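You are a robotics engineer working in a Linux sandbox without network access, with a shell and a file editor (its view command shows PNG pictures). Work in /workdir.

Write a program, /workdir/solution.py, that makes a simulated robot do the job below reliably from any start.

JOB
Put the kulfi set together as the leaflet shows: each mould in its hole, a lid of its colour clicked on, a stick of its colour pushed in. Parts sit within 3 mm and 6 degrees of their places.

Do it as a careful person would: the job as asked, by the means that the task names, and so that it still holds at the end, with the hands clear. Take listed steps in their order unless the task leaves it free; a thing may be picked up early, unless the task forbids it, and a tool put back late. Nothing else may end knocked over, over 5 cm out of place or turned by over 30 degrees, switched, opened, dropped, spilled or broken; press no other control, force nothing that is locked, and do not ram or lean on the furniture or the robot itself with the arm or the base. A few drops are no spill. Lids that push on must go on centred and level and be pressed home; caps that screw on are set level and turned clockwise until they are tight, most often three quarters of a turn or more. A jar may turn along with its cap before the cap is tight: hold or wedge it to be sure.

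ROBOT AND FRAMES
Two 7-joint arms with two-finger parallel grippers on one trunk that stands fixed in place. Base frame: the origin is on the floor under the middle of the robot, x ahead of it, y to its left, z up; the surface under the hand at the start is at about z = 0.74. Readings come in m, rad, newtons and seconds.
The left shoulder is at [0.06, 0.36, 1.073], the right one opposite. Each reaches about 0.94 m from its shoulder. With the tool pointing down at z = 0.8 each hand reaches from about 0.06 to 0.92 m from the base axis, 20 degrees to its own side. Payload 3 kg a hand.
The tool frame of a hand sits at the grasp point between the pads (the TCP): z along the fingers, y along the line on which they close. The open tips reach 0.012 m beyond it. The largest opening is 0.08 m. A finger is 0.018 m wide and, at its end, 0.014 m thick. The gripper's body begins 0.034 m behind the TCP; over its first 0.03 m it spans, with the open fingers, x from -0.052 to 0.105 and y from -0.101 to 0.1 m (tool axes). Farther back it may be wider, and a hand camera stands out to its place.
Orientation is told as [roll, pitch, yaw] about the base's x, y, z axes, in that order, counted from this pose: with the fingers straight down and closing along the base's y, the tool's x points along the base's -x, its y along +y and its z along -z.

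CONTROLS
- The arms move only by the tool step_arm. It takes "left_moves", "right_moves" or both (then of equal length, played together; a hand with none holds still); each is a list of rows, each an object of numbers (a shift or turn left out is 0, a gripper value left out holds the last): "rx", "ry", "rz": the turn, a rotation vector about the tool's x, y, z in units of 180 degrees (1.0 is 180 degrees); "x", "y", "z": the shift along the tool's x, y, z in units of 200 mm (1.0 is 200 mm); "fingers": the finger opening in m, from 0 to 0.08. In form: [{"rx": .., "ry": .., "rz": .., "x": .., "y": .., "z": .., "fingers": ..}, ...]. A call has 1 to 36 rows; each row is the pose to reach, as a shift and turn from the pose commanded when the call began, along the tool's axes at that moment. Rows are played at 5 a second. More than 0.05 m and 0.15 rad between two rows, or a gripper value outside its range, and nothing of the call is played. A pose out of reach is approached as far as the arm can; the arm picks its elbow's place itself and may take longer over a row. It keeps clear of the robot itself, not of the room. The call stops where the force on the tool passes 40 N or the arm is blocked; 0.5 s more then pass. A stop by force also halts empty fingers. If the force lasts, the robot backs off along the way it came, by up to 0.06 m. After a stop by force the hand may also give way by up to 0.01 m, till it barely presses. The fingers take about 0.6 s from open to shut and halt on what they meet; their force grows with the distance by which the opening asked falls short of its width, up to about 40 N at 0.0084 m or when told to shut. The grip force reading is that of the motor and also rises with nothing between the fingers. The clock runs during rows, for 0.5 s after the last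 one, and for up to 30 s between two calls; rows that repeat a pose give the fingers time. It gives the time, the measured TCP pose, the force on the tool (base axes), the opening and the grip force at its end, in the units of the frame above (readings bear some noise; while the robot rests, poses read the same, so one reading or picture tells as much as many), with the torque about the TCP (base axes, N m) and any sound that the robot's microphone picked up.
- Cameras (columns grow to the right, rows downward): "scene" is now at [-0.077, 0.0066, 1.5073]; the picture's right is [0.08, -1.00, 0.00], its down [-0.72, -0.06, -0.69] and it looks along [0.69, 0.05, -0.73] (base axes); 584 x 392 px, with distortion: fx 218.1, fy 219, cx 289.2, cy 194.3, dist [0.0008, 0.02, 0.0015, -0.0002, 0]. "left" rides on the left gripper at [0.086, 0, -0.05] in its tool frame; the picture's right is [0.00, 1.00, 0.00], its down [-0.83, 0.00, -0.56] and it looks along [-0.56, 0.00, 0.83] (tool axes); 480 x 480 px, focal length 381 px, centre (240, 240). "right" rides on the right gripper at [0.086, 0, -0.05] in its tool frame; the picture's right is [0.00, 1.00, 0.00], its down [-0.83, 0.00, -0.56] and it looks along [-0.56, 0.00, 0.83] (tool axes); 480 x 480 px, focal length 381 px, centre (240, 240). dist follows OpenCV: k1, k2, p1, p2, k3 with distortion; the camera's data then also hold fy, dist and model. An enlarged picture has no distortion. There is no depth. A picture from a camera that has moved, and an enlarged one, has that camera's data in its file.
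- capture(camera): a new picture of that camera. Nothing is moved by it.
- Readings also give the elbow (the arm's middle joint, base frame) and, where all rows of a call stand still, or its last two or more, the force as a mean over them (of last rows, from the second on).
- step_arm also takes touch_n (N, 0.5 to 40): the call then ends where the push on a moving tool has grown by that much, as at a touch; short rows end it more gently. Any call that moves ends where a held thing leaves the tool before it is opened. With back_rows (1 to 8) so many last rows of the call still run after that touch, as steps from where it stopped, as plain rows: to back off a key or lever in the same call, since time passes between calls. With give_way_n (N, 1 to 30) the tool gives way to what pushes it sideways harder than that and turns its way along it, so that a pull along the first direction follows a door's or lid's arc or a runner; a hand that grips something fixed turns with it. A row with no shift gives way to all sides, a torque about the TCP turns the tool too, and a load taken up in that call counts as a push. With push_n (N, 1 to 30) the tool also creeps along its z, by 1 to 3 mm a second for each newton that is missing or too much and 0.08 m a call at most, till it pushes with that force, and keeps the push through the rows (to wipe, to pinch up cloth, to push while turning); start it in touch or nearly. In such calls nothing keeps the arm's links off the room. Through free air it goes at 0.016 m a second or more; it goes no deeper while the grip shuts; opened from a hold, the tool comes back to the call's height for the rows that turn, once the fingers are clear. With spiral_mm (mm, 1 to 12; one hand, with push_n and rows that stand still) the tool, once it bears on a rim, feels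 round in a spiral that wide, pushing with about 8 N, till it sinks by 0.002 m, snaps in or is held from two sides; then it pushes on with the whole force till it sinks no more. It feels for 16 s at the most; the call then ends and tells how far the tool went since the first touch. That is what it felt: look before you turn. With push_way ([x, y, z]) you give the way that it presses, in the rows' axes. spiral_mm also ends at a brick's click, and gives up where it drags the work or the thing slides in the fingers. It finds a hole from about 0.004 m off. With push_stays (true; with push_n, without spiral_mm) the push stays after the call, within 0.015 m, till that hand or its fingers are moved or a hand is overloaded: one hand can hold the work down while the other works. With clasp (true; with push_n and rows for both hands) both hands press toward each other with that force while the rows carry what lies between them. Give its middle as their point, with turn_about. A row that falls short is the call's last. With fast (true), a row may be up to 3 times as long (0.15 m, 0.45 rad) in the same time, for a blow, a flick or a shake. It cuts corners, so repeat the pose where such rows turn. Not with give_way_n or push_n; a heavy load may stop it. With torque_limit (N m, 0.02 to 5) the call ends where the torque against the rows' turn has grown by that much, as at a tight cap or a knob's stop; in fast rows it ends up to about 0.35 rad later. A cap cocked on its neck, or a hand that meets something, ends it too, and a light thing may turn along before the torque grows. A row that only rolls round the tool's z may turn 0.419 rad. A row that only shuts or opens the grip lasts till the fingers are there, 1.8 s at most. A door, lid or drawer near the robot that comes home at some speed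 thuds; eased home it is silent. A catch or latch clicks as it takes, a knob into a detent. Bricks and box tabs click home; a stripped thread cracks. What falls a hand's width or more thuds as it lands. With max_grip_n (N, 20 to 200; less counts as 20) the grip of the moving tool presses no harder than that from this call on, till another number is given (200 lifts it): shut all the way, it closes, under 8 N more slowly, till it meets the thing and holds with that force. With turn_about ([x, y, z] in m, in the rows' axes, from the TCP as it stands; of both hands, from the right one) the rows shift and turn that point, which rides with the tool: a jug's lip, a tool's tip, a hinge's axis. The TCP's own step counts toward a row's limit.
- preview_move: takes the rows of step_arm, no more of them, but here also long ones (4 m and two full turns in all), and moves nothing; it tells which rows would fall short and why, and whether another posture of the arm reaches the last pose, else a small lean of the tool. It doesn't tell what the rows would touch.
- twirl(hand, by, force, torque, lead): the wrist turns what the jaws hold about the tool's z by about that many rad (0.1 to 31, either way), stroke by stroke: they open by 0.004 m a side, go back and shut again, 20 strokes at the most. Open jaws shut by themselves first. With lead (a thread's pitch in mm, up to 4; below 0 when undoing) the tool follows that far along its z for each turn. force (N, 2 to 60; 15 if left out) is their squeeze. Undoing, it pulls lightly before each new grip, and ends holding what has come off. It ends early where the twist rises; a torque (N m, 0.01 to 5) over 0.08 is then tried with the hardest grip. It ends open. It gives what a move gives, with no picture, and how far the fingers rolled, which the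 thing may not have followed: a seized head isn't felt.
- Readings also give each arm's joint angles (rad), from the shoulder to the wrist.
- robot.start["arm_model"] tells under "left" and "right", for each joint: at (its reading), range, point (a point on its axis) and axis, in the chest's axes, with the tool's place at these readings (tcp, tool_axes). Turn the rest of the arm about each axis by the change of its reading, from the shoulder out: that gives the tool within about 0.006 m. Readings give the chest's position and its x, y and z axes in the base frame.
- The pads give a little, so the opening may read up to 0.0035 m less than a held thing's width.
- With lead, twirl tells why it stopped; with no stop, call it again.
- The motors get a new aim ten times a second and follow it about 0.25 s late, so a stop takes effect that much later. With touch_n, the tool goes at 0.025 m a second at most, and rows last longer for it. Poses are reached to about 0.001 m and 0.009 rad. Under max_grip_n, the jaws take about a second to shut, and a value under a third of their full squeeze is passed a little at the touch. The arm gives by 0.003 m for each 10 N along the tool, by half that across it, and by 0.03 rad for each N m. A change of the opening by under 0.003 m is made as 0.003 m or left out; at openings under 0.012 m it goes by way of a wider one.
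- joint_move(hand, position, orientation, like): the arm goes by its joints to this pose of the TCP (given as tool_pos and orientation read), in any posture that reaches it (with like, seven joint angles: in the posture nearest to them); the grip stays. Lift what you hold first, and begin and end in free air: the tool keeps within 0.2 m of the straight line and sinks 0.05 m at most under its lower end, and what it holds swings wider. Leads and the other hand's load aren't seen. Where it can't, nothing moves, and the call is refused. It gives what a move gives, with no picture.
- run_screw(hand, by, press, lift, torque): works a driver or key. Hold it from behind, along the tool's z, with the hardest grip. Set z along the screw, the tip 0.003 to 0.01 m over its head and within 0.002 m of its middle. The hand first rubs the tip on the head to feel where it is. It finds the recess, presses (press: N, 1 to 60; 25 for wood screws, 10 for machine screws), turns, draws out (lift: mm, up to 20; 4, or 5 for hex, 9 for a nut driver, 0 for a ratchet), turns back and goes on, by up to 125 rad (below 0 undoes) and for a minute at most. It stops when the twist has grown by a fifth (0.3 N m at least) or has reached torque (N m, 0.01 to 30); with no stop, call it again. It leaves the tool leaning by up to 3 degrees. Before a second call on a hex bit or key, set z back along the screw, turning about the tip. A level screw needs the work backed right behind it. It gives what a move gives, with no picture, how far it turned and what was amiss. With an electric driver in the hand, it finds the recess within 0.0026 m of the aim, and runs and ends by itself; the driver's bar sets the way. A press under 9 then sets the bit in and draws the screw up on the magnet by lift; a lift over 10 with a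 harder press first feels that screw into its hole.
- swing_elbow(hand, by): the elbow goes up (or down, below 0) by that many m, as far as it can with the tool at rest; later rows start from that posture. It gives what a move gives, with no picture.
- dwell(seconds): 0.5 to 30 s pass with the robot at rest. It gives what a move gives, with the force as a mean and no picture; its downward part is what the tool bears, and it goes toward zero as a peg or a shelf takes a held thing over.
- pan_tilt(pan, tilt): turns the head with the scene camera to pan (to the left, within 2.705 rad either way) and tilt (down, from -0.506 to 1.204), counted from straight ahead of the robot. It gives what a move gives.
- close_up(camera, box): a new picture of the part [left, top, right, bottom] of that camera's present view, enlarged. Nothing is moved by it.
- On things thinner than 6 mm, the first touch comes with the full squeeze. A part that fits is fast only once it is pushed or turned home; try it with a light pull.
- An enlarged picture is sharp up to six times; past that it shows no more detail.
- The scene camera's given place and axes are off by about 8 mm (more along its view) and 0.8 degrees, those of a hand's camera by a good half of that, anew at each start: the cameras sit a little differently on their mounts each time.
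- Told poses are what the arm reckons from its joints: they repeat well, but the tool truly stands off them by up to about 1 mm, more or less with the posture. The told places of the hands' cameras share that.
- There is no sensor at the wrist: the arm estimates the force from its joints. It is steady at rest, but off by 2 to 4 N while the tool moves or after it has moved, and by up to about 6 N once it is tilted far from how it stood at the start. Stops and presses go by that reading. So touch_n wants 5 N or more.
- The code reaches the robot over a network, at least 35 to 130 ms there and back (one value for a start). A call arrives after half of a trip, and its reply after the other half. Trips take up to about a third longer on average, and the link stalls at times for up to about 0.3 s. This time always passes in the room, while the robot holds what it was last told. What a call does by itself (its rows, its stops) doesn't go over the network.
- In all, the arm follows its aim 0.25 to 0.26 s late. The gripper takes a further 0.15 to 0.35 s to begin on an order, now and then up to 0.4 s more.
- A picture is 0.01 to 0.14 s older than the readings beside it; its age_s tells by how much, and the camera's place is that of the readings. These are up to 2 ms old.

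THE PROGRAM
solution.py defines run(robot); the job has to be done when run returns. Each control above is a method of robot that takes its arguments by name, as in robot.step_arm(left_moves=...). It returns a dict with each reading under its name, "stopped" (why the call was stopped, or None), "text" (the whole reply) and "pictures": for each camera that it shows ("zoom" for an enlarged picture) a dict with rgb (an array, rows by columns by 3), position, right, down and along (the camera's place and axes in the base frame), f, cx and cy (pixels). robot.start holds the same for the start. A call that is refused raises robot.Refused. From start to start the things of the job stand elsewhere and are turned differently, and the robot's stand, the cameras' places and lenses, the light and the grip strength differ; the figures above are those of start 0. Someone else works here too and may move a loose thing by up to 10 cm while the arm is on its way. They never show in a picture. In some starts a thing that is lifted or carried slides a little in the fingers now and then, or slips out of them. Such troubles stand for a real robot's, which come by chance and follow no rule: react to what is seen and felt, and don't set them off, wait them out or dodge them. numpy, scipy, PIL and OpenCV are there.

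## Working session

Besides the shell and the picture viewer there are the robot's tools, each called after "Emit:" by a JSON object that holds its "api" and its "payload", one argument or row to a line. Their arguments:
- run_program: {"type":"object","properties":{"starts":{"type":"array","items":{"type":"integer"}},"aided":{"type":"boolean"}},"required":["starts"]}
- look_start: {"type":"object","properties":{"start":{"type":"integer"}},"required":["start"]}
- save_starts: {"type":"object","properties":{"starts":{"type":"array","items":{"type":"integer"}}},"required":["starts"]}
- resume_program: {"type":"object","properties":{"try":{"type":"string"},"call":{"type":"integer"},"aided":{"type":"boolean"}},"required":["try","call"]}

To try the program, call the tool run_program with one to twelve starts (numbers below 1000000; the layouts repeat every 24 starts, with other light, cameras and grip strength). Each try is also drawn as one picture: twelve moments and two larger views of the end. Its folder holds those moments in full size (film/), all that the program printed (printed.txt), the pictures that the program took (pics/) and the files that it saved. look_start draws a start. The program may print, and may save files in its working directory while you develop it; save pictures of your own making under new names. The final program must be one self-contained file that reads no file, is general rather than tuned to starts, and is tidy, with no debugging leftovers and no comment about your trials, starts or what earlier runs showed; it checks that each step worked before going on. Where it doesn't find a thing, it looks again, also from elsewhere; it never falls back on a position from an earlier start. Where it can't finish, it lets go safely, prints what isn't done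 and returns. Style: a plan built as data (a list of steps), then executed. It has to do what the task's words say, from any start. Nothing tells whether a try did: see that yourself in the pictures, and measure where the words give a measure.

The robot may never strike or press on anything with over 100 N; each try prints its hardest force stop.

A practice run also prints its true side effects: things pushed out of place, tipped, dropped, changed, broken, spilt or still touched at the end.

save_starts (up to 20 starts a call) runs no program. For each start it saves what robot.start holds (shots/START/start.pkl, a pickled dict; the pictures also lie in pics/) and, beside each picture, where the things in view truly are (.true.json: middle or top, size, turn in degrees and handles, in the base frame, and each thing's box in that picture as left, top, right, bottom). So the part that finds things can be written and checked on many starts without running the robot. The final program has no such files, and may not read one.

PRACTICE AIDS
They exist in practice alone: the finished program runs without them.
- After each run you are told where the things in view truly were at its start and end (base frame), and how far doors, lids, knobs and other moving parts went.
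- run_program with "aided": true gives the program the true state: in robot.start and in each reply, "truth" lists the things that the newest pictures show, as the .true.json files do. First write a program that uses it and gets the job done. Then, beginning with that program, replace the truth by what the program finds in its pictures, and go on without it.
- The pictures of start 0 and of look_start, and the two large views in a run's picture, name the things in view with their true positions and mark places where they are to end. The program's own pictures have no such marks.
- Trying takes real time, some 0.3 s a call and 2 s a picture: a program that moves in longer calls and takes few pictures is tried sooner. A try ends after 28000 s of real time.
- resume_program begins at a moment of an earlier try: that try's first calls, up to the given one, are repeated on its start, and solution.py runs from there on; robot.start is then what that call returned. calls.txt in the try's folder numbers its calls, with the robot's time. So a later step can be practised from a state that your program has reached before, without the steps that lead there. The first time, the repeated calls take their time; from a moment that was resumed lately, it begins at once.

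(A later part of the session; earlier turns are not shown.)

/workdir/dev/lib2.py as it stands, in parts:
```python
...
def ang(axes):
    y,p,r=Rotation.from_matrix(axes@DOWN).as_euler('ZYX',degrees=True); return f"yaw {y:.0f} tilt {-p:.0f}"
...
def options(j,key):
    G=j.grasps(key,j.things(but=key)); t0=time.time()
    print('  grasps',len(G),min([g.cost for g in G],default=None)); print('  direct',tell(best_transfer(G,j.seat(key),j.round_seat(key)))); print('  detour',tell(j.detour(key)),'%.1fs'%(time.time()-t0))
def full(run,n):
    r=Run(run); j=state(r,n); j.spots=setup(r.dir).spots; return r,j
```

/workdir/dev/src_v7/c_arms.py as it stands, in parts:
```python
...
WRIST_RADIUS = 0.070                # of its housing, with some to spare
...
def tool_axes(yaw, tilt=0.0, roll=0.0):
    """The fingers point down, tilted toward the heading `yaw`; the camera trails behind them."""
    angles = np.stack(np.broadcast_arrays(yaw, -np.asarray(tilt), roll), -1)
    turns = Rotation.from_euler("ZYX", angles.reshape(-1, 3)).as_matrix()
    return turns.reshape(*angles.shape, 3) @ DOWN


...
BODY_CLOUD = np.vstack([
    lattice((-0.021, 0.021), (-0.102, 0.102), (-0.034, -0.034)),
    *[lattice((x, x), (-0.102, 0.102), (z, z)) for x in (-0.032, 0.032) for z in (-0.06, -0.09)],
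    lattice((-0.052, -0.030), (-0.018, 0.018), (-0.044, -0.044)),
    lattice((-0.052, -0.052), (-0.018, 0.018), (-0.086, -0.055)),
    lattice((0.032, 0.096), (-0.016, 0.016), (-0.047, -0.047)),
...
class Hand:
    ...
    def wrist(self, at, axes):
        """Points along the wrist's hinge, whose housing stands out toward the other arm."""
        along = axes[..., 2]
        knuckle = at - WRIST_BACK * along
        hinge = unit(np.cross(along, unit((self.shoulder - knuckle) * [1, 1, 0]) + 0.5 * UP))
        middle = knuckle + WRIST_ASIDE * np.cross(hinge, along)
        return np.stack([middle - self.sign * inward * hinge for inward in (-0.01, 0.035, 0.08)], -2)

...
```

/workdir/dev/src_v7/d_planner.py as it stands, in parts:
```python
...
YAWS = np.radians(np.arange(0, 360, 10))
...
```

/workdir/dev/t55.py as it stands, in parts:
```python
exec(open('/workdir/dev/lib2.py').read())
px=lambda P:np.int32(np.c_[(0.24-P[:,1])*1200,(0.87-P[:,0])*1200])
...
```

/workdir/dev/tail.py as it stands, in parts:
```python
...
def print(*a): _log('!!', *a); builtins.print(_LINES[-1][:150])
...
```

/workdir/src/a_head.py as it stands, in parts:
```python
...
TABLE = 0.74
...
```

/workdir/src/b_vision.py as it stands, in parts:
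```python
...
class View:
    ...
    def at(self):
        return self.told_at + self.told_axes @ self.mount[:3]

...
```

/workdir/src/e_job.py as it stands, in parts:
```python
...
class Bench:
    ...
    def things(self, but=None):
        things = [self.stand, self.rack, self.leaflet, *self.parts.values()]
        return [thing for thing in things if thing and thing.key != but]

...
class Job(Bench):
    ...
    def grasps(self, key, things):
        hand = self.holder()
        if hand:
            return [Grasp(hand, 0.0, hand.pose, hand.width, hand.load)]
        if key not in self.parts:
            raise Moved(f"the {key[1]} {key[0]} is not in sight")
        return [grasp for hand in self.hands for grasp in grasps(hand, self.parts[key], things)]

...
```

Emit:
{"api": "run_program", "payload": {
  "starts": [66,68,71,75,76,77,78,79],
  "aided": true
}}

```text
start 66: the program ran to its end; ended at 1416 s after 787 calls; force stops 0; side effects: none; picture: runs/033_start66/film.png
truly, at the start (base frame, m): kulfi stand middle [0.721, 0.14, 0.765], turned -95.0 degrees; red mould middle [0.591, 0.409, 0.78], turned 84.0 degrees; red stick middle [0.539, 0.07, 0.791], turned -89.0 degrees; yellow mould middle [0.791, 0.31, 0.78], turned -120.0 degrees; yellow stick middle [0.536, 0.205, 0.791], turned -89.0 degrees; green mould middle [0.709, 0.369, 0.78], turned -24.0 degrees; green stick middle [0.54, 0.025, 0.791], turned -89.0 degrees; blue mould middle [0.785, 0.458, 0.78], turned 29.0 degrees; blue stick middle [0.538, 0.115, 0.791], turned -89.0 degrees; pink mould middle [0.658, 0.499, 0.78], turned -173.0 degrees; pink stick middle [0.541, -0.02, 0.791], turned -89.0 degrees; purple mould middle [0.564, 0.288, 0.78], turned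 -136.0 degrees; purple stick middle [0.537, 0.16, 0.791], turned -89.0 degrees; red lid middle [0.636, -0.113, 0.749], turned 14.0 degrees; yellow lid middle [0.554, -0.118, 0.749], turned 89.0 degrees; green lid middle [0.777, -0.059, 0.749], turned -24.0 degrees
truly, at the end (base frame, m): kulfi stand middle [0.662, 0.066, 0.765], turned -84.0 degrees; red mould middle [0.69, 0.14, 0.788], turned 65.0 degrees; red stick middle [0.539, 0.07, 0.791], turned -89.0 degrees; yellow mould middle [0.696, 0.07, 0.788], turned -141.0 degrees; yellow stick middle [0.536, 0.205, 0.791], turned -89.0 degrees; green mould middle [0.703, 0.001, 0.788], turned -52.0 degrees; green stick middle [0.54, 0.025, 0.791], turned -89.0 degrees; blue mould middle [0.619, 0.132, 0.788], turned 20.0 degrees; blue stick middle [0.538, 0.115, 0.791], turned -89.0 degrees; pink mould middle [0.626, 0.063, 0.788], turned 168.0 degrees; pink stick middle [0.541, -0.02, 0.791], turned -89.0 degrees; purple mould middle [0.633, -0.006, 0.788], turned -138.0 degrees; purple stick middle [0.537, 0.16, 0.791], turned -89.0 degrees; red lid middle [0.666, 0.03, 0.799], turned 5.0 degrees; yellow lid middle [0.696, 0.07, 0.829], turned 168.0 degrees; green lid middle [0.703, 0.001, 0.829], turned 62.0 degrees
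[340s p73] !! CHAOS drop green lid [691.6 -17.9 904.5]
[342s p73] !! fit the green lid: the green lid slipped out of the fingers
[429s p97] !! SEARCH ('lid', 'green') ('sup 0.98 lean 23', array([ 642.8, -102.4,  757.6]), 'err[ 1.8 -0.4 -0.4]', 23)
[520s p115] !! CHAOS drop red lid [661.6  23.2 888. ]
[523s p115] !! fit the red lid: the red lid slipped out of the fingers
[606s p139] !! SEARCH ('lid', 'red') ('sup 0.95 lean 178', array([665.6,  29.7, 798.4]), 'err[-0.4 -0.3 -0.6]', 180)
[606s p139] !! fit the red lid: found no way to bring the red lid to its seat
[675s p157] !! fit the red lid: found no way to bring the red lid to its seat
[772s p179] !! CHAOS drop purple lid [ 819.1 -168.3  874.5]
[775s p179] !! fit the purple lid: the purple lid slipped out of the fingers
[862s p203] !! SEARCH ('lid', 'purple') ('sup 0.97 lean 0', array([ 818.6, -168.4,  748.8]), '', None)
[986s p228] !! fit the red lid: found no way to bring the red lid to its seat
[1048s p246] !! fit the red lid: found no way to bring the red lid to its seat
[1116s p264] !! fit the red lid: found no way to bring the red lid to its seat
[1193s p282] !! fit the red lid: found no way to bring the red lid to its seat
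[1260s p300] !! fit the red lid: found no way to bring the red lid to its seat
[1328s p318] !! fit the red lid: found no way to bring the red lid to its seat
[1404s p336] !! fit the red lid: found no way to bring the red lid to its seat
[1416s p336] !! Not done: fit the red lid; fit the green stick; fit the yellow stick; fit the red stick; fit the purple stick; fit the pink stick; fit
[1416s p336] !! END cpu 236 home 11

start 68: the program ran to its end; ended at 3062 s after 1585 calls; force stops 0; side effects: none; picture: runs/033_start68/film.png
truly, at the start (base frame, m): kulfi stand middle [0.742, 0.069, 0.765], turned 160.0 degrees; red mould middle [0.688, 0.232, 0.78], turned 34.0 degrees; red stick middle [0.548, 0.08, 0.791], turned -95.0 degrees; yellow mould middle [0.655, 0.312, 0.78], turned -161.0 degrees; yellow stick middle [0.559, 0.214, 0.791], turned -95.0 degrees; green mould middle [0.851, 0.351, 0.78], turned 137.0 degrees; green stick middle [0.544, 0.035, 0.791], turned -95.0 degrees; blue mould middle [0.62, 0.46, 0.78], turned 83.0 degrees; blue stick middle [0.552, 0.124, 0.791], turned -95.0 degrees; pink mould middle [0.489, 0.323, 0.78], turned 179.0 degrees; pink stick middle [0.541, -0.01, 0.791], turned -95.0 degrees; purple mould middle [0.459, 0.185, 0.78], turned -148.0 degrees; purple stick middle [0.555, 0.169, 0.791], turned -95.0 degrees; red lid middle [0.834, -0.202, 0.749], turned -151.0 degrees; yellow lid middle [0.81, -0.11, 0.749], turned 137.0 degrees; green lid middle [0.5, -0.199, 0.749], turned 172.0 degrees
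truly, at the end (base frame, m): kulfi stand middle [0.697, 0.026, 0.765], turned 110.0 degrees; red mould middle [0.706, 0.104, 0.788], turned 25.0 degrees; red stick middle [0.548, 0.08, 0.791], turned -95.0 degrees; yellow mould middle [0.73, 0.039, 0.788], turned -176.0 degrees; yellow stick middle [0.559, 0.214, 0.791], turned -95.0 degrees; green mould middle [0.754, -0.028, 0.788], turned 136.0 degrees; green stick middle [0.544, 0.035, 0.791], turned -95.0 degrees; blue mould middle [0.64, 0.079, 0.788], turned 3.0 degrees; blue stick middle [0.552, 0.124, 0.791], turned -95.0 degrees; pink mould middle [0.663, 0.014, 0.788], turned 90.0 degrees; pink stick middle [0.541, -0.01, 0.791], turned -95.0 degrees; purple mould middle [0.688, -0.053, 0.788], turned 152.0 degrees; purple stick middle [0.555, 0.169, 0.791], turned -95.0 degrees; red lid middle [0.76, -0.223, 0.749], turned -21.0 degrees; yellow lid middle [0.538, -0.179, 0.749], turned 165.0 degrees; green lid middle [0.754, -0.028, 0.829], turned 174.0 degrees
GO red lid
[1773s p385] !! fit the red lid: the red lid had to be left in the open
[1858s p409] !! SEARCH ('lid', 'red') ('sup 0.98 lean 179', array([ 759.3, -221. ,  748.7]), 'err[ 1.3  0.  -0.3]', 180)
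[1878s p413] !!  LET GO red lid
[1892s p413] !! fit the red lid: the red lid had to be left in the open
[1986s p437] !! SEARCH ('lid', 'red') ('sup 0.99 lean 179', array([ 760.3, -219.9,  748.9]), 'err[ 1.3  0.1 -0.1]', 180)
[2007s p440] !! fit the red lid: the red lid slipped out of the fingers
[2092s p464] !! SEARCH ('lid', 'red') ('sup 0.99 lean 179', array([ 761.5, -219. ,  748.7]), 'err[ 1.5  1.  -0.3]', 180)
[2126s p468] !!  LET GO yellow lid
[2141s p468] !! fit the yellow lid: the yellow lid had to be left in the open
[2235s p492] !! SEARCH ('lid', 'yellow') ('sup 0.98 lean 179', array([ 541.2, -178. ,  748.9]), 'err[ 1.2  1.  -0.1]', 180)
[2265s p496] !!  LET GO yellow lid
[2280s p496] !! fit the yellow lid: the yellow lid had to be left in the open
[2377s p520] !! SEARCH ('lid', 'yellow') ('sup 0.98 lean 179', array([ 540. , -177.9,  748.5]), '', None)
[2410s p524] !!  LET GO yellow lid
[2425s p524] !! fit the yellow lid: the yellow lid had to be left in the open
[2522s p548] !! SEARCH ('lid', 'yellow') ('sup 0.98 lean 179', array([ 540. , -177.2,  748.8]), 'err[ 1.   0.8 -0.2]', 180)
[2544s p552] !!  LET GO red lid
[2560s p552] !! fit the red lid: the red lid had to be left in the open
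[2644s p576] !! SEARCH ('lid', 'red') ('sup 0.99 lean 179', array([ 760. , -220.6,  748.7]), 'err[ 1.   0.4 -0.3]', 180)
[2667s p580] !!  LET GO red lid
[2682s p580] !! fit the red lid: the red lid had to be left in the open
[2768s p604] !! SEARCH ('lid', 'red') ('sup 0.98 lean 179', array([ 759.4, -220. ,  748.6]), '', None)
[2790s p608] !!  LET GO red lid
[2805s p608] !! fit the red lid: the red lid had to be left in the open
[2890s p632] !! SEARCH ('lid', 'red') ('sup 0.99 lean 179', array([ 760. , -220.3,  748.6]), 'err[ 1.   0.7 -0.4]', 180)
[2922s p636] !!  LET GO yellow lid
[2937s p636] !! fit the yellow lid: the yellow lid had to be left in the open
[3030s p660] !! SEARCH ('lid', 'yellow') ('sup 0.98 lean 179', array([ 539.3, -178.5,  749. ]), 'err[ 1.3  0.5 -0. ]', 180)
[3052s p664] !!  LET GO red lid
[3058s p664] !! fit the red lid: the red lid slipped out of the fingers
[3062s p664] !! Not done: fit the yellow lid; fit the red lid; fit the green stick; fit the yellow stick; fit the red stick; fit the purple stick; fit
[3062s p664] !! END cpu 484 home 10

start 71: the program ran to its end; ended at 1922 s after 999 calls; force stops 0; side effects: none; picture: runs/033_start71/film.png
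truly, at the start (base frame, m): kulfi stand middle [0.787, 0.004, 0.765], turned 16.0 degrees; red mould middle [0.667, 0.161, 0.78], turned 39.0 degrees; red stick middle [0.579, -0.024, 0.791], turned -90.0 degrees; yellow mould middle [0.861, 0.182, 0.78], turned 32.0 degrees; yellow stick middle [0.579, 0.111, 0.791], turned -90.0 degrees; green mould middle [0.54, 0.282, 0.78], turned 95.0 degrees; green stick middle [0.579, -0.069, 0.791], turned -90.0 degrees; blue mould middle [0.627, 0.265, 0.78], turned -93.0 degrees; blue stick middle [0.579, 0.021, 0.791], turned -90.0 degrees; pink mould middle [0.799, 0.317, 0.78], turned 112.0 degrees; pink stick middle [0.579, -0.114, 0.791], turned -90.0 degrees; purple mould middle [0.65, 0.359, 0.78], turned -74.0 degrees; purple stick middle [0.579, 0.066, 0.791], turned -90.0 degrees; red lid middle [0.601, -0.207, 0.749], turned -71.0 degrees; yellow lid middle [0.865, -0.393, 0.749], turned -119.0 degrees; green lid middle [0.835, -0.256, 0.749], turned 151.0 degrees
truly, at the end (base frame, m): kulfi stand middle [0.713, 0.005, 0.765], turned 87.0 degrees; red mould middle [0.752, 0.074, 0.788], turned 58.0 degrees; red stick middle [0.579, -0.024, 0.791], turned -90.0 degrees; yellow mould middle [0.748, 0.004, 0.788], turned -19.0 degrees; yellow stick middle [0.579, 0.111, 0.791], turned -90.0 degrees; green mould middle [0.744, -0.066, 0.788], turned 88.0 degrees; green stick middle [0.579, -0.069, 0.791], turned -90.0 degrees; blue mould middle [0.682, 0.077, 0.788], turned -91.0 degrees; blue stick middle [0.579, 0.021, 0.791], turned -90.0 degrees; pink mould middle [0.678, 0.008, 0.788], turned 113.0 degrees; pink stick middle [0.579, -0.114, 0.791], turned -90.0 degrees; purple mould middle [0.673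, -0.062, 0.788], turned -70.0 degrees; purple stick middle [0.579, 0.066, 0.791], turned -90.0 degrees; red lid middle [0.752, 0.074, 0.829], turned 164.0 degrees; yellow lid middle [0.719, -0.26, 0.749], turned 31.0 degrees; green lid middle [0.744, -0.066, 0.829], turned 85.0 degrees
s
[606s p132] !! SEARCH ('lid', 'yellow') ('sup 0.98 lean 179', array([ 834.7, -386. ,  749. ]), 'err[ 0.7 -1.  -0. ]', 180)
[628s p136] !!  LET GO yellow lid
[641s p136] !! fit the yellow lid: the yellow lid had to be left in the open
[728s p160] !! SEARCH ('lid', 'yellow') ('sup 0.98 lean 179', array([ 799. , -381.4,  748.9]), 'err[-0.  -0.4 -0.1]', 180)
[744s p162] !! fit the yellow lid: the yellow lid is not where it was
[844s p186] !! SEARCH ('lid', 'yellow') ('sup 0.99 lean 179', array([ 868.7, -380.9,  748.7]), 'err[ 0.7 -0.9 -0.3]', 180)
[876s p190] !! CHAOS drop red lid [ 633.3 -142.9  876. ]
[878s p190] !! fit the red lid: the red lid slipped out of the fingers
[969s p214] !! SEARCH ('lid', 'red') ('sup 0.91 lean 0', array([ 634.4, -143. ,  749.1]), 'err[ 0.4 -1.   0.1]', 0)
[1143s p246] !!  LET GO yellow lid
[1161s p246] !! fit the yellow lid: the yellow lid had to be left in the open
[1249s p270] !! SEARCH ('lid', 'yellow') ('sup 0.99 lean 179', array([ 723.8, -259.8,  749.1]), 'err[ 0.8 -0.8  0.1]', 180)
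[1271s p274] !!  LET GO yellow lid
[1286s p274] !! fit the yellow lid: the yellow lid had to be left in the open
[1373s p298] !! SEARCH ('lid', 'yellow') ('sup 0.98 lean 179', array([ 719.7, -259.5,  749. ]), '', None)
[1396s p302] !!  LET GO yellow lid
[1411s p302] !! fit the yellow lid: the yellow lid had to be left in the open
[1499s p326] !! SEARCH ('lid', 'yellow') ('sup 0.99 lean 179', array([ 722.3, -259.6,  749. ]), 'err[ 0.3 -0.6 -0. ]', 180)
[1520s p330] !!  LET GO yellow lid
[1536s p330] !! fit the yellow lid: the yellow lid had to be left in the open
[1624s p354] !! SEARCH ('lid', 'yellow') ('sup 0.99 lean 179', array([ 719.9, -260.7,  748.9]), 'err[ 0.9 -0.7 -0.1]', 180)
[1646s p358] !!  LET GO yellow lid
[1661s p358] !! fit the yellow lid: the yellow lid had to be left in the open
[1750s p382] !! SEARCH ('lid', 'yellow') ('sup 0.99 lean 179', array([ 718.6, -261. ,  749. ]), 'err[ 0.6 -1.  -0. ]', 180)
[1773s p386] !!  LET GO yellow lid
[1788s p386] !! fit the yellow lid: the yellow lid had to be left in the open
[1875s p410] !! SEARCH ('lid', 'yellow') ('sup 0.98 lean 179', array([ 720.1, -260.9,  749.1]), 'err[ 0.1 -0.9  0.1]', 180)
[1897s p414] !!  LET GO yellow lid
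[1912s p414] !! fit the yellow lid: the yellow lid had to be left in the open
[1922s p414] !! Not done: fit the yellow lid; fit the green stick; fit the yellow stick; fit the red stick; fit the purple stick; fit the pink stick; 
[1922s p414] !! END cpu 298 home 11

start 75: the program ran to its end; ended at 1487 s after 828 calls; force stops 0; side effects: none; picture: runs/033_start75/film.png
truly, at the start (base frame, m): kulfi stand middle [0.728, 0.043, 0.765], turned -23.0 degrees; red mould middle [0.721, 0.248, 0.78], turned -168.0 degrees; red stick middle [0.507, -0.035, 0.791], turned -98.0 degrees; yellow mould middle [0.642, 0.313, 0.78], turned -106.0 degrees; yellow stick middle [0.525, 0.099, 0.791], turned -98.0 degrees; green mould middle [0.847, 0.2, 0.78], turned -176.0 degrees; green stick middle [0.501, -0.08, 0.791], turned -98.0 degrees; blue mould middle [0.657, 0.449, 0.78], turned -99.0 degrees; blue stick middle [0.513, 0.01, 0.791], turned -98.0 degrees; pink mould middle [0.672, -0.131, 0.78], turned 97.0 degrees; pink stick middle [0.494, -0.124, 0.791], turned -98.0 degrees; purple mould middle [0.578, 0.193, 0.78], turned 86.0 degrees; purple stick middle [0.519, 0.054, 0.791], turned -98.0 degrees; red lid middle [0.848, -0.289, 0.749], turned 84.0 degrees; yellow lid middle [0.777, -0.143, 0.749], turned 131.0 degrees; green lid middle [0.61, -0.249, 0.749], turned 89.0 degrees
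truly, at the end (base frame, m): kulfi stand middle [0.683, 0.042, 0.765], turned -63.0 degrees; red mould middle [0.684, 0.12, 0.788], turned 172.0 degrees; red stick middle [0.507, -0.035, 0.791], turned -98.0 degrees; yellow mould middle [0.715, 0.058, 0.788], turned -126.0 degrees; yellow stick middle [0.525, 0.099, 0.791], turned -98.0 degrees; green mould middle [0.746, -0.006, 0.788], turned 143.0 degrees; green stick middle [0.501, -0.08, 0.791], turned -98.0 degrees; blue mould middle [0.621, 0.088, 0.788], turned -160.0 degrees; blue stick middle [0.513, 0.01, 0.791], turned -98.0 degrees; pink mould middle [0.651, 0.026, 0.788], turned 108.0 degrees; pink stick middle [0.496, -0.125, 0.791], turned -99.0 degrees; purple mould middle [0.683, -0.037, 0.788], turned 63.0 degrees; purple stick middle [0.519, 0.054, 0.791], turned -98.0 degrees; red lid middle [0.684, 0.12, 0.829], turned 40.0 degrees; yellow lid middle [0.693, 0.007, 0.799], turned 162.0 degrees; green lid middle [0.746, -0.006, 0.829], turned 99.0 degrees
[381s p82] !! CHAOS drop yellow lid [712.   50.  903.5]
[384s p82] !! fit the yellow lid: the yellow lid slipped out of the fingers
[463s p106] !! SEARCH ('lid', 'yellow') ('sup 0.96 lean 178', array([689.8,   6.7, 798.6]), 'err[-1.2 -0.3 -0.4]', 180)
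[463s p106] !! fit the yellow lid: found no way to bring the yellow lid to its seat
[532s p124] !! fit the yellow lid: found no way to bring the yellow lid to its seat
[632s p146] !! CHAOS drop red lid [667.2 124.6 903.4]
[634s p146] !! fit the red lid: the red lid slipped out of the fingers
[714s p170] !! SEARCH ('lid', 'red') ('sup 0.96 lean 1', array([555.7, 215.8, 748.6]), 'err[-0.3 -0.2 -0.4]', 0)
[828s p191] !! CHAOS drop pink lid [ 514.1 -124.   887.5]
[830s p191] !! fit the pink lid: the pink lid slipped out of the fingers
[988s p227] !! SEARCH ('lid', 'pink') ('sup 0.87 lean 1', array([ 560.4, -114.9,  749.2]), '', None)
[1084s p243] !! fit the yellow lid: found no way to bring the yellow lid to its seat
[1146s p261] !! fit the yellow lid: found no way to bring the yellow lid to its seat
[1211s p279] !! fit the yellow lid: found no way to bring the yellow lid to its seat
[1277s p297] !! fit the yellow lid: found no way to bring the yellow lid to its seat
[1345s p315] !! fit the yellow lid: found no way to bring the yellow lid to its seat
[1409s p333] !! fit the yellow lid: found no way to bring the yellow lid to its seat
[1476s p351] !! fit the yellow lid: found no way to bring the yellow lid to its seat
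[1487s p351] !! Not done: fit the yellow lid; fit the green stick; fit the yellow stick; fit the red stick; fit the purple stick; fit the pink stick; 
[1487s p351] !! END cpu 245 home 11

start 76: the program ran to its end; ended at 992 s after 566 calls; force stops 0; side effects: none; picture: runs/033_start76/film.png
truly, at the start (base frame, m): kulfi stand middle [0.705, 0.05, 0.765], turned -90.0 degrees; red mould middle [0.796, 0.372, 0.78], turned -68.0 degrees; red stick middle [0.531, 0.009, 0.791], turned -109.0 degrees; yellow mould middle [0.668, 0.274, 0.78], turned -4.0 degrees; yellow stick middle [0.576, 0.136, 0.791], turned -109.0 degrees; green mould middle [0.653, 0.432, 0.78], turned -40.0 degrees; green stick middle [0.517, -0.034, 0.791], turned -109.0 degrees; blue mould middle [0.546, 0.369, 0.78], turned -64.0 degrees; blue stick middle [0.546, 0.051, 0.791], turned -109.0 degrees; pink mould middle [0.91, 0.275, 0.78], turned 68.0 degrees; pink stick middle [0.502, -0.076, 0.791], turned -109.0 degrees; purple mould middle [0.51, 0.261, 0.78], turned 171.0 degrees; purple stick middle [0.561, 0.094, 0.791], turned -109.0 degrees; red lid middle [0.737, -0.137, 0.749], turned -47.0 degrees; yellow lid middle [0.539, -0.293, 0.749], turned -8.0 degrees; green lid middle [0.52, -0.184, 0.749], turned -142.0 degrees
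truly, at the end (base frame, m): kulfi stand middle [0.676, 0.02, 0.765], turned -100.0 degrees; red mould middle [0.723, 0.083, 0.788], turned -99.0 degrees; red stick middle [0.723, 0.082, 0.826], turned -98.0 degrees; yellow mould middle [0.711, 0.013, 0.788], turned -23.0 degrees; yellow stick middle [0.711, 0.013, 0.826], turned -112.0 degrees; green mould middle [0.699, -0.055, 0.788], turned -82.0 degrees; green stick middle [0.699, -0.054, 0.826], turned -100.0 degrees; blue mould middle [0.654, 0.095, 0.788], turned -85.0 degrees; blue stick middle [0.655, 0.095, 0.826], turned -109.0 degrees; pink mould middle [0.642, 0.025, 0.788], turned -23.0 degrees; pink stick middle [0.643, 0.025, 0.826], turned -88.0 degrees; purple mould middle [0.631, -0.044, 0.788], turned 170.0 degrees; purple stick middle [0.631, -0.043, 0.826], turned -119.0 degrees; red lid middle [0.723, 0.083, 0.829], turned -88.0 degrees; yellow lid middle [0.711, 0.013, 0.829], turned -66.0 degrees; green lid middle [0.699, -0.055, 0.829], turned -93.0 degrees
[384s p80] !! CHAOS drop yellow lid [ 576.3 -226.4  875.8]
[388s p80] !! fit the yellow lid: the yellow lid slipped out of the fingers
[474s p104] !! SEARCH ('lid', 'yellow') ('sup 0.95 lean 0', array([ 576.5, -226.4,  749. ]), 'err[-1.5 -1.4 -0. ]', 0)
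[566s p122] !! CHAOS drop purple lid [628.3 -43.4 904.4]
[569s p122] !! fit the purple lid: the purple lid slipped out of the fingers
[626s p140] !!  PRESS ABOVE purple lid [629.4 -42.9 821.4]
[673s p146] !! CHAOS drop pink lid [640.8  24.8 904.7]
[676s p146] !! fit the pink lid: the pink lid slipped out of the fingers
[734s p164] !!  PRESS ABOVE pink lid [639.8  26.5 821.5]
[992s p221] !! The kulfi set is put together.
[992s p221] !! END cpu 155 home 18

start 77: the program ran to its end; ended at 1323 s after 749 calls; force stops 0; side effects: none; picture: runs/033_start77/film.png
truly, at the start (base frame, m): kulfi stand middle [0.698, 0.034, 0.765], turned -160.0 degrees; red mould middle [0.663, 0.209, 0.78], turned -96.0 degrees; red stick middle [0.506, -0.028, 0.791], turned -93.0 degrees; yellow mould middle [0.52, 0.183, 0.78], turned 174.0 degrees; yellow stick middle [0.514, 0.107, 0.791], turned -93.0 degrees; green mould middle [0.489, 0.271, 0.78], turned 167.0 degrees; green stick middle [0.504, -0.073, 0.791], turned -93.0 degrees; blue mould middle [0.733, 0.313, 0.78], turned 76.0 degrees; blue stick middle [0.509, 0.017, 0.791], turned -93.0 degrees; pink mould middle [0.593, 0.378, 0.78], turned 99.0 degrees; pink stick middle [0.502, -0.118, 0.791], turned -93.0 degrees; purple mould middle [0.785, 0.216, 0.78], turned -19.0 degrees; purple stick middle [0.511, 0.062, 0.791], turned -93.0 degrees; red lid middle [0.718, -0.135, 0.749], turned -105.0 degrees; yellow lid middle [0.677, -0.272, 0.749], turned 120.0 degrees; green lid middle [0.61, -0.138, 0.749], turned 88.0 degrees
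truly, at the end (base frame, m): kulfi stand middle [0.668, 0.019, 0.765], turned -179.0 degrees; red mould middle [0.738, -0.014, 0.788], turned -86.0 degrees; red stick middle [0.506, -0.028, 0.791], turned -93.0 degrees; yellow mould middle [0.668, -0.016, 0.788], turned 134.0 degrees; yellow stick middle [0.514, 0.107, 0.791], turned -93.0 degrees; green mould middle [0.598, -0.017, 0.788], turned 147.0 degrees; green stick middle [0.504, -0.073, 0.791], turned -93.0 degrees; blue mould middle [0.738, 0.055, 0.788], turned 77.0 degrees; blue stick middle [0.509, 0.017, 0.791], turned -93.0 degrees; pink mould middle [0.667, 0.054, 0.788], turned 89.0 degrees; pink stick middle [0.502, -0.118, 0.791], turned -93.0 degrees; purple mould middle [0.597, 0.054, 0.788], turned -27.0 degrees; purple stick middle [0.511, 0.062, 0.791], turned -93.0 degrees; red lid middle [0.738, -0.014, 0.829], turned -125.0 degrees; yellow lid middle [0.668, -0.016, 0.829], turned 116.0 degrees; green lid middle [0.598, -0.017, 0.829], turned 17.0 degrees
[455s p96] !! CHAOS drop purple lid [597.5  54.7 904.7]
[458s p96] !! fit the purple lid: the purple lid slipped out of the fingers
[537s p120] !! SEARCH ('lid', 'purple') ('sup 0.96 lean 16', array([598.8,  58.1, 833.5]), '', None)
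[561s p124] !! CHAOS drop purple lid [599.5  52.8 892.5]
[564s p124] !! fit the purple lid: the purple lid slipped out of the fingers
[647s p148] !! SEARCH ('lid', 'purple') ('sup 0.97 lean 179', array([634.5,  21.4, 798.6]), '', None)
[647s p148] !! fit the purple lid: found no way to bring the purple lid to its seat
[742s p170] !! CHAOS drop pink lid [ 564.2 -156.1  876. ]
[745s p170] !! fit the pink lid: the pink lid slipped out of the fingers
[828s p194] !! SEARCH ('lid', 'pink') ('sup 0.91 lean 1', array([ 562.7, -153.5,  748.8]), '', None)
[912s p208] !! fit the purple lid: found no way to bring the purple lid to its seat
[976s p226] !! fit the purple lid: found no way to bring the purple lid to its seat
[1041s p244] !! fit the purple lid: found no way to bring the purple lid to its seat
[1106s p262] !! fit the purple lid: found no way to bring the purple lid to its seat
[1181s p280] !! fit the purple lid: found no way to bring the purple lid to its seat
[1245s p298] !! fit the purple lid: found no way to bring the purple lid to its seat
[1310s p316] !! fit the purple lid: found no way to bring the purple lid to its seat
[1323s p316] !! Not done: fit the purple lid; fit the green stick; fit the yellow stick; fit the red stick; fit the purple stick; fit the pink stick; 
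[1323s p316] !! END cpu 213 home 11

start 78: the program ran to its end; ended at 1810 s after 919 calls; force stops 0; side effects: none; picture: runs/033_start78/film.png
truly, at the start (base frame, m): kulfi stand middle [0.792, -0.05, 0.765], turned 82.0 degrees; red mould middle [0.568, 0.315, 0.78], turned -6.0 degrees; red stick middle [0.514, 0.086, 0.791], turned -87.0 degrees; yellow mould middle [0.691, 0.296, 0.78], turned -30.0 degrees; yellow stick middle [0.508, 0.221, 0.791], turned -87.0 degrees; green mould middle [0.833, 0.11, 0.78], turned -171.0 degrees; green stick middle [0.516, 0.042, 0.791], turned -87.0 degrees; blue mould middle [0.688, 0.194, 0.78], turned 62.0 degrees; blue stick middle [0.512, 0.131, 0.791], turned -87.0 degrees; pink mould middle [0.644, 0.389, 0.78], turned 163.0 degrees; pink stick middle [0.519, -0.003, 0.791], turned -87.0 degrees; purple mould middle [0.567, 0.436, 0.78], turned 155.0 degrees; purple stick middle [0.51, 0.176, 0.791], turned -87.0 degrees; red lid middle [0.548, -0.335, 0.749], turned 14.0 degrees; yellow lid middle [0.769, -0.357, 0.749], turned 130.0 degrees; green lid middle [0.641, -0.294, 0.749], turned 162.0 degrees
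truly, at the end (base frame, m): kulfi stand middle [0.688, 0.009, 0.765], turned 122.0 degrees; red mould middle [0.68, 0.086, 0.788], turned -16.0 degrees; red stick middle [0.514, 0.086, 0.791], turned -87.0 degrees; yellow mould middle [0.717, 0.028, 0.788], turned -51.0 degrees; yellow stick middle [0.508, 0.221, 0.791], turned -87.0 degrees; green mould middle [0.755, -0.031, 0.788], turned 155.0 degrees; green stick middle [0.516, 0.042, 0.791], turned -87.0 degrees; blue mould middle [0.622, 0.049, 0.788], turned 22.0 degrees; blue stick middle [0.512, 0.131, 0.791], turned -87.0 degrees; pink mould middle [0.658, -0.01, 0.788], turned 105.0 degrees; pink stick middle [0.519, -0.003, 0.791], turned -87.0 degrees; purple mould middle [0.696, -0.069, 0.788], turned 94.0 degrees; purple stick middle [0.51, 0.176, 0.791], turned -87.0 degrees; red lid middle [0.68, 0.086, 0.829], turned 124.0 degrees; yellow lid middle [0.547, -0.18, 0.749], turned 172.0 degrees; green lid middle [0.755, -0.031, 0.829], turned 180.0 degrees
[422s p86] !! CHAOS drop yellow lid [ 743.5 -165.1  885.6]
[425s p86] !! fit the yellow lid: the yellow lid slipped out of the fingers
[510s p110] !! SEARCH ('lid', 'yellow') ('sup 0.93 lean 0', array([ 743.4, -165.3,  749.5]), 'err[-1.6 -0.3  0.5]', 0)
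[535s p114] !! CHAOS drop yellow lid [725.2 -35.6 892. ]
[538s p114] !! fit the yellow lid: the yellow lid slipped out of the fingers
[625s p138] !! SEARCH ('lid', 'yellow') ('sup 0.96 lean 178', array([704.9, -18.6, 798.4]), 'err[-1.1 -0.6 -0.6]', 180)
[644s p142] !!  LET GO yellow lid
[657s p142] !! fit the yellow lid: the yellow lid had to be left in the open
[755s p166] !! SEARCH ('lid', 'yellow') ('sup 0.99 lean 179', array([ 766. , -240.3,  749.1]), '', None)
[936s p200] !!  LET GO yellow lid
[952s p200] !! fit the yellow lid: the yellow lid had to be left in the open
[1036s p224] !! SEARCH ('lid', 'yellow') ('sup 0.99 lean 179', array([ 548.2, -180.7,  749. ]), 'err[-1.8 -0.7  0. ]', 180)
[1066s p228] !!  LET GO yellow lid
[1080s p228] !! fit the yellow lid: the yellow lid had to be left in the open
[1181s p252] !! SEARCH ('lid', 'yellow') ('sup 0.98 lean 179', array([ 547.4, -182.4,  749.2]), '', None)
[1209s p256] !!  LET GO yellow lid
[1224s p256] !! fit the yellow lid: the yellow lid had to be left in the open
[1325s p280] !! SEARCH ('lid', 'yellow') ('sup 0.98 lean 179', array([ 545.9, -181.4,  749.2]), '', None)
[1354s p284] !!  LET GO yellow lid
[1368s p284] !! fit the yellow lid: the yellow lid had to be left in the open
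[1470s p308] !! SEARCH ('lid', 'yellow') ('sup 0.98 lean 179', array([ 547.5, -181. ,  749.2]), 'err[-1.5 -1.   0.2]', 180)
[1499s p312] !!  LET GO yellow lid
[1513s p312] !! fit the yellow lid: the yellow lid had to be left in the open
[1614s p336] !! SEARCH ('lid', 'yellow') ('sup 0.98 lean 179', array([ 546.6, -181.9,  749.1]), 'err[-1.4 -0.9  0.1]', 180)
[1644s p340] !!  LET GO yellow lid
[1658s p340] !! fit the yellow lid: the yellow lid had to be left in the open
[1761s p364] !! SEARCH ('lid', 'yellow') ('sup 0.98 lean 179', array([ 546.8, -181.7,  749.2]), 'err[-1.2 -0.7  0.2]', 180)
[1790s p368] !!  LET GO yellow lid
[1805s p368] !! fit the yellow lid: the yellow lid had to be left in the open
[1810s p368] !! Not done: fit the yellow lid; fit the green stick; fit the yellow stick; fit the red stick; fit the purple stick; fit the pink stick; 
[1810s p368] !! END cpu 292 home 11

start 79: the program ran to its end; ended at 1780 s after 931 calls; force stops 0; side effects: none; picture: runs/033_start79/film.png
truly, at the start (base frame, m): kulfi stand middle [0.732, 0.074, 0.765], turned -125.0 degrees; red mould middle [0.554, 0.214, 0.78], turned -79.0 degrees; red stick middle [0.52, -0.02, 0.791], turned -103.0 degrees; yellow mould middle [0.691, 0.346, 0.78], turned -134.0 degrees; yellow stick middle [0.551, 0.112, 0.791], turned -103.0 degrees; green mould middle [0.582, 0.429, 0.78], turned 90.0 degrees; green stick middle [0.51, -0.064, 0.791], turned -103.0 degrees; blue mould middle [0.683, 0.251, 0.78], turned -12.0 degrees; blue stick middle [0.53, 0.024, 0.791], turned -103.0 degrees; pink mould middle [0.494, 0.289, 0.78], turned -40.0 degrees; pink stick middle [0.5, -0.108, 0.791], turned -103.0 degrees; purple mould middle [0.739,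 0.501, 0.78], turned -57.0 degrees; purple stick middle [0.541, 0.068, 0.791], turned -103.0 degrees; red lid middle [0.796, -0.263, 0.749], turned 79.0 degrees; yellow lid middle [0.636, -0.14, 0.749], turned 147.0 degrees; green lid middle [0.875, -0.338, 0.749], turned 19.0 degrees
truly, at the end (base frame, m): 
out of the fingers
[464s p104] !! SEARCH ('lid', 'yellow') ('sup 0.96 lean 0', array([ 634.3, -124.2,  749.3]), 'err[1.3 0.8 0.3]', 0)
[525s p115] !! CHAOS drop red lid [714.3  31.8 899.8]
[527s p115] !! fit the red lid: the red lid slipped out of the fingers
[616s p139] !! SEARCH ('lid', 'red') ('sup 0.98 lean 178', array([801.8, -11.2, 748.2]), 'err[ 1.8  1.8 -0.8]', 180)
[641s p143] !!  LET GO red lid
[647s p143] !! CHAOS drop red lid [ 640.7 -281.4  868.7]
[650s p143] !! fit the red lid: the red lid slipped out of the fingers
[738s p167] !! SEARCH ('lid', 'red') ('sup 0.98 lean 179', array([ 641.9, -278.2,  748.6]), 'err[ 0.9  0.8 -0.4]', 180)
[761s p171] !!  LET GO red lid
[775s p171] !! fit the red lid: the red lid had to be left in the open
[862s p195] !! SEARCH ('lid', 'red') ('sup 0.98 lean 179', array([ 536.5, -459.9,  748.6]), 'err[ 0.5  1.1 -0.4]', 180)
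[994s p220] !!  LET GO red lid
[1008s p220] !! fit the red lid: the red lid had to be left in the open
[1094s p244] !! SEARCH ('lid', 'red') ('sup 0.97 lean 179', array([ 635.6, -240.4,  748.8]), 'err[ 0.6  0.6 -0.2]', 180)
[1118s p248] !!  LET GO red lid
[1134s p248] !! fit the red lid: the red lid had to be left in the open
[1218s p272] !! SEARCH ('lid', 'red') ('sup 0.98 lean 178', array([ 635.9, -240.8,  748.6]), 'err[ 0.9  1.2 -0.4]', 180)
[1242s p276] !!  LET GO red lid
[1257s p276] !! fit the red lid: the red lid had to be left in the open
[1344s p300] !! SEARCH ('lid', 'red') ('sup 0.98 lean 178', array([ 635.5, -241.1,  748.8]), '', None)
[1376s p304] !!  LET GO red lid
[1392s p304] !! fit the red lid: the red lid had to be left in the open
[1477s p328] !! SEARCH ('lid', 'red') ('sup 0.98 lean 178', array([ 635.4, -239.9,  748.7]), 'err[ 0.4  1.1 -0.3]', 180)
[1501s p332] !!  LET GO red lid
[1517s p332] !! fit the red lid: the red lid had to be left in the open
[1602s p356] !! SEARCH ('lid', 'red') ('sup 0.98 lean 179', array([ 634.8, -240.2,  748.4]), 'err[ 0.8  0.8 -0.6]', 180)
[1626s p360] !!  LET GO red lid
[1641s p360] !! fit the red lid: the red lid had to be left in the open
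[1727s p384] !! SEARCH ('lid', 'red') ('sup 0.99 lean 179', array([ 636.7, -240.4,  748.5]), 'err[ 0.7  1.6 -0.5]', 180)
[1761s p388] !!  LET GO red lid
[1776s p388] !! fit the red lid: the red lid had to be left in the open
[1780s p388] !! Not done: fit the red lid; fit the green stick; fit the yellow stick; fit the red stick; fit the purple stick; fit the pink stick; fit
[1780s p388] !! END cpu 303 home 11
```

```bash
cd /workdir; cat > dev/t56.py <<'E'
exec(open('/workdir/dev/lib2.py').read())
r,j=full('033_start71',161); key=('lid','yellow'); print(j.parts[key].middle,np.degrees(j.parts[key].lean))
T=j.things(but=key); G=j.grasps(key,T)
for g in G:
    if g.hand.side=='right': print('%.1f'%g.cost,ang(g.pose.axes),'z %.4f'%g.pose.at[2],g.margin)
options(j,key)
h=j.hands[1]
for tilt in (-50,-45,-40,40,45,50,55,60):
    ax=tool_axes(YAWS,np.radians(tilt)); at=np.tile([0.6,-0.35,0.757],(36,1))
    body=(at[:,None]+BODY_CLOUD@np.swapaxes(ax,1,2))[...,2].min(-1)-TABLE-0.002; w=h.wrist(at,ax)[...,2].min(-1)-TABLE-WRIST_RADIUS
    print(tilt,'body %.3f'%body.max(),'wrist',(w[::3]*1e3).round(0))
E
python dev/t56.py
```

```text
[ 0.8  -0.38  0.75] 178.60113148600476
2.7 yaw 100 tilt -50 z 0.7569 0.007
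2.0 yaw 90 tilt -48 z 0.7571 0.007
1.4 yaw 90 tilt -45 z 0.7573 0.007
1.1 yaw 90 tilt -42 z 0.7575 0.007
1.0 yaw 90 tilt -40 z 0.7577 0.007
0.9 yaw 90 tilt -38 z 0.7579 0.007
0.8 yaw 90 tilt -35 z 0.7581 0.007
0.7 yaw 90 tilt -33 z 0.7583 0.007
0.6 yaw 90 tilt -30 z 0.7584 0.007
0.5 yaw 80 tilt -28 z 0.7586 0.007
0.4 yaw 80 tilt -25 z 0.7587 0.007
0.3 yaw 80 tilt -22 z 0.7589 0.007
0.3 yaw 80 tilt -20 z 0.7590 0.007
0.2 yaw 70 tilt -18 z 0.7591 0.007
0.1 yaw 70 tilt -15 z 0.7591 0.007
0.1 yaw 60 tilt -12 z 0.7592 0.007
0.1 yaw 50 tilt -10 z 0.7593 0.007
0.0 yaw 40 tilt -8 z 0.7593 0.007
0.0 yaw 40 tilt -5 z 0.7594 0.007
0.0 yaw 40 tilt -2 z 0.7594 0.007
0.0 yaw 40 tilt -0 z 0.7594 0.007
0.0 yaw 40 tilt 2 z 0.7594 0.007
0.0 yaw 40 tilt 5 z 0.7594 0.007
0.0 yaw 40 tilt 8 z 0.7593 0.007
0.1 yaw 40 tilt 10 z 0.7593 0.007
0.1 yaw 40 tilt 12 z 0.7592 0.007
0.1 yaw 40 tilt 15 z 0.7591 0.007
0.2 yaw 40 tilt 17 z 0.7591 0.007
0.2 yaw 40 tilt 20 z 0.7590 0.007
0.3 yaw 40 tilt 23 z 0.7589 0.007
0.4 yaw 40 tilt 25 z 0.7587 0.007
0.5 yaw 40 tilt 27 z 0.7586 0.007
0.8 yaw 40 tilt 30 z 0.7584 0.007
1.6 yaw 40 tilt 32 z 0.7583 0.007
  grasps 34 6.809826058678747e-05
  direct None
  detour None 1.5s
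-50 body 0.003 wrist [147. 120.  90.  62.  37.  10.   7.  61.  88. 107. 124. 139.]
-45 body 0.009 wrist [155. 131. 102.  75.  50.  23.  27.  68.  97. 117. 134. 148.]
-40 body 0.015 wrist [162. 140. 113.  87.  62.  37.  46.  76. 105. 125. 142. 155.]
40 body -0.011 wrist [ 46.  76. 105. 125. 142. 155. 162. 140. 113.  87.  62.  37.]
45 body -0.020 wrist [ 27.  68.  97. 117. 134. 148. 155. 131. 102.  75.  50.  23.]
50 body -0.030 wrist [  7.  61.  88. 107. 124. 139. 147. 120.  90.  62.  37.  10.]
55 body -0.040 wrist [-16.  55.  78.  96. 113. 129. 138. 108.  76.  48.  24.  -0.]
60 body -0.050 wrist [-46.  49.  67.  83. 100. 117. 127.  94.  60.  33.  11. -10.]
```

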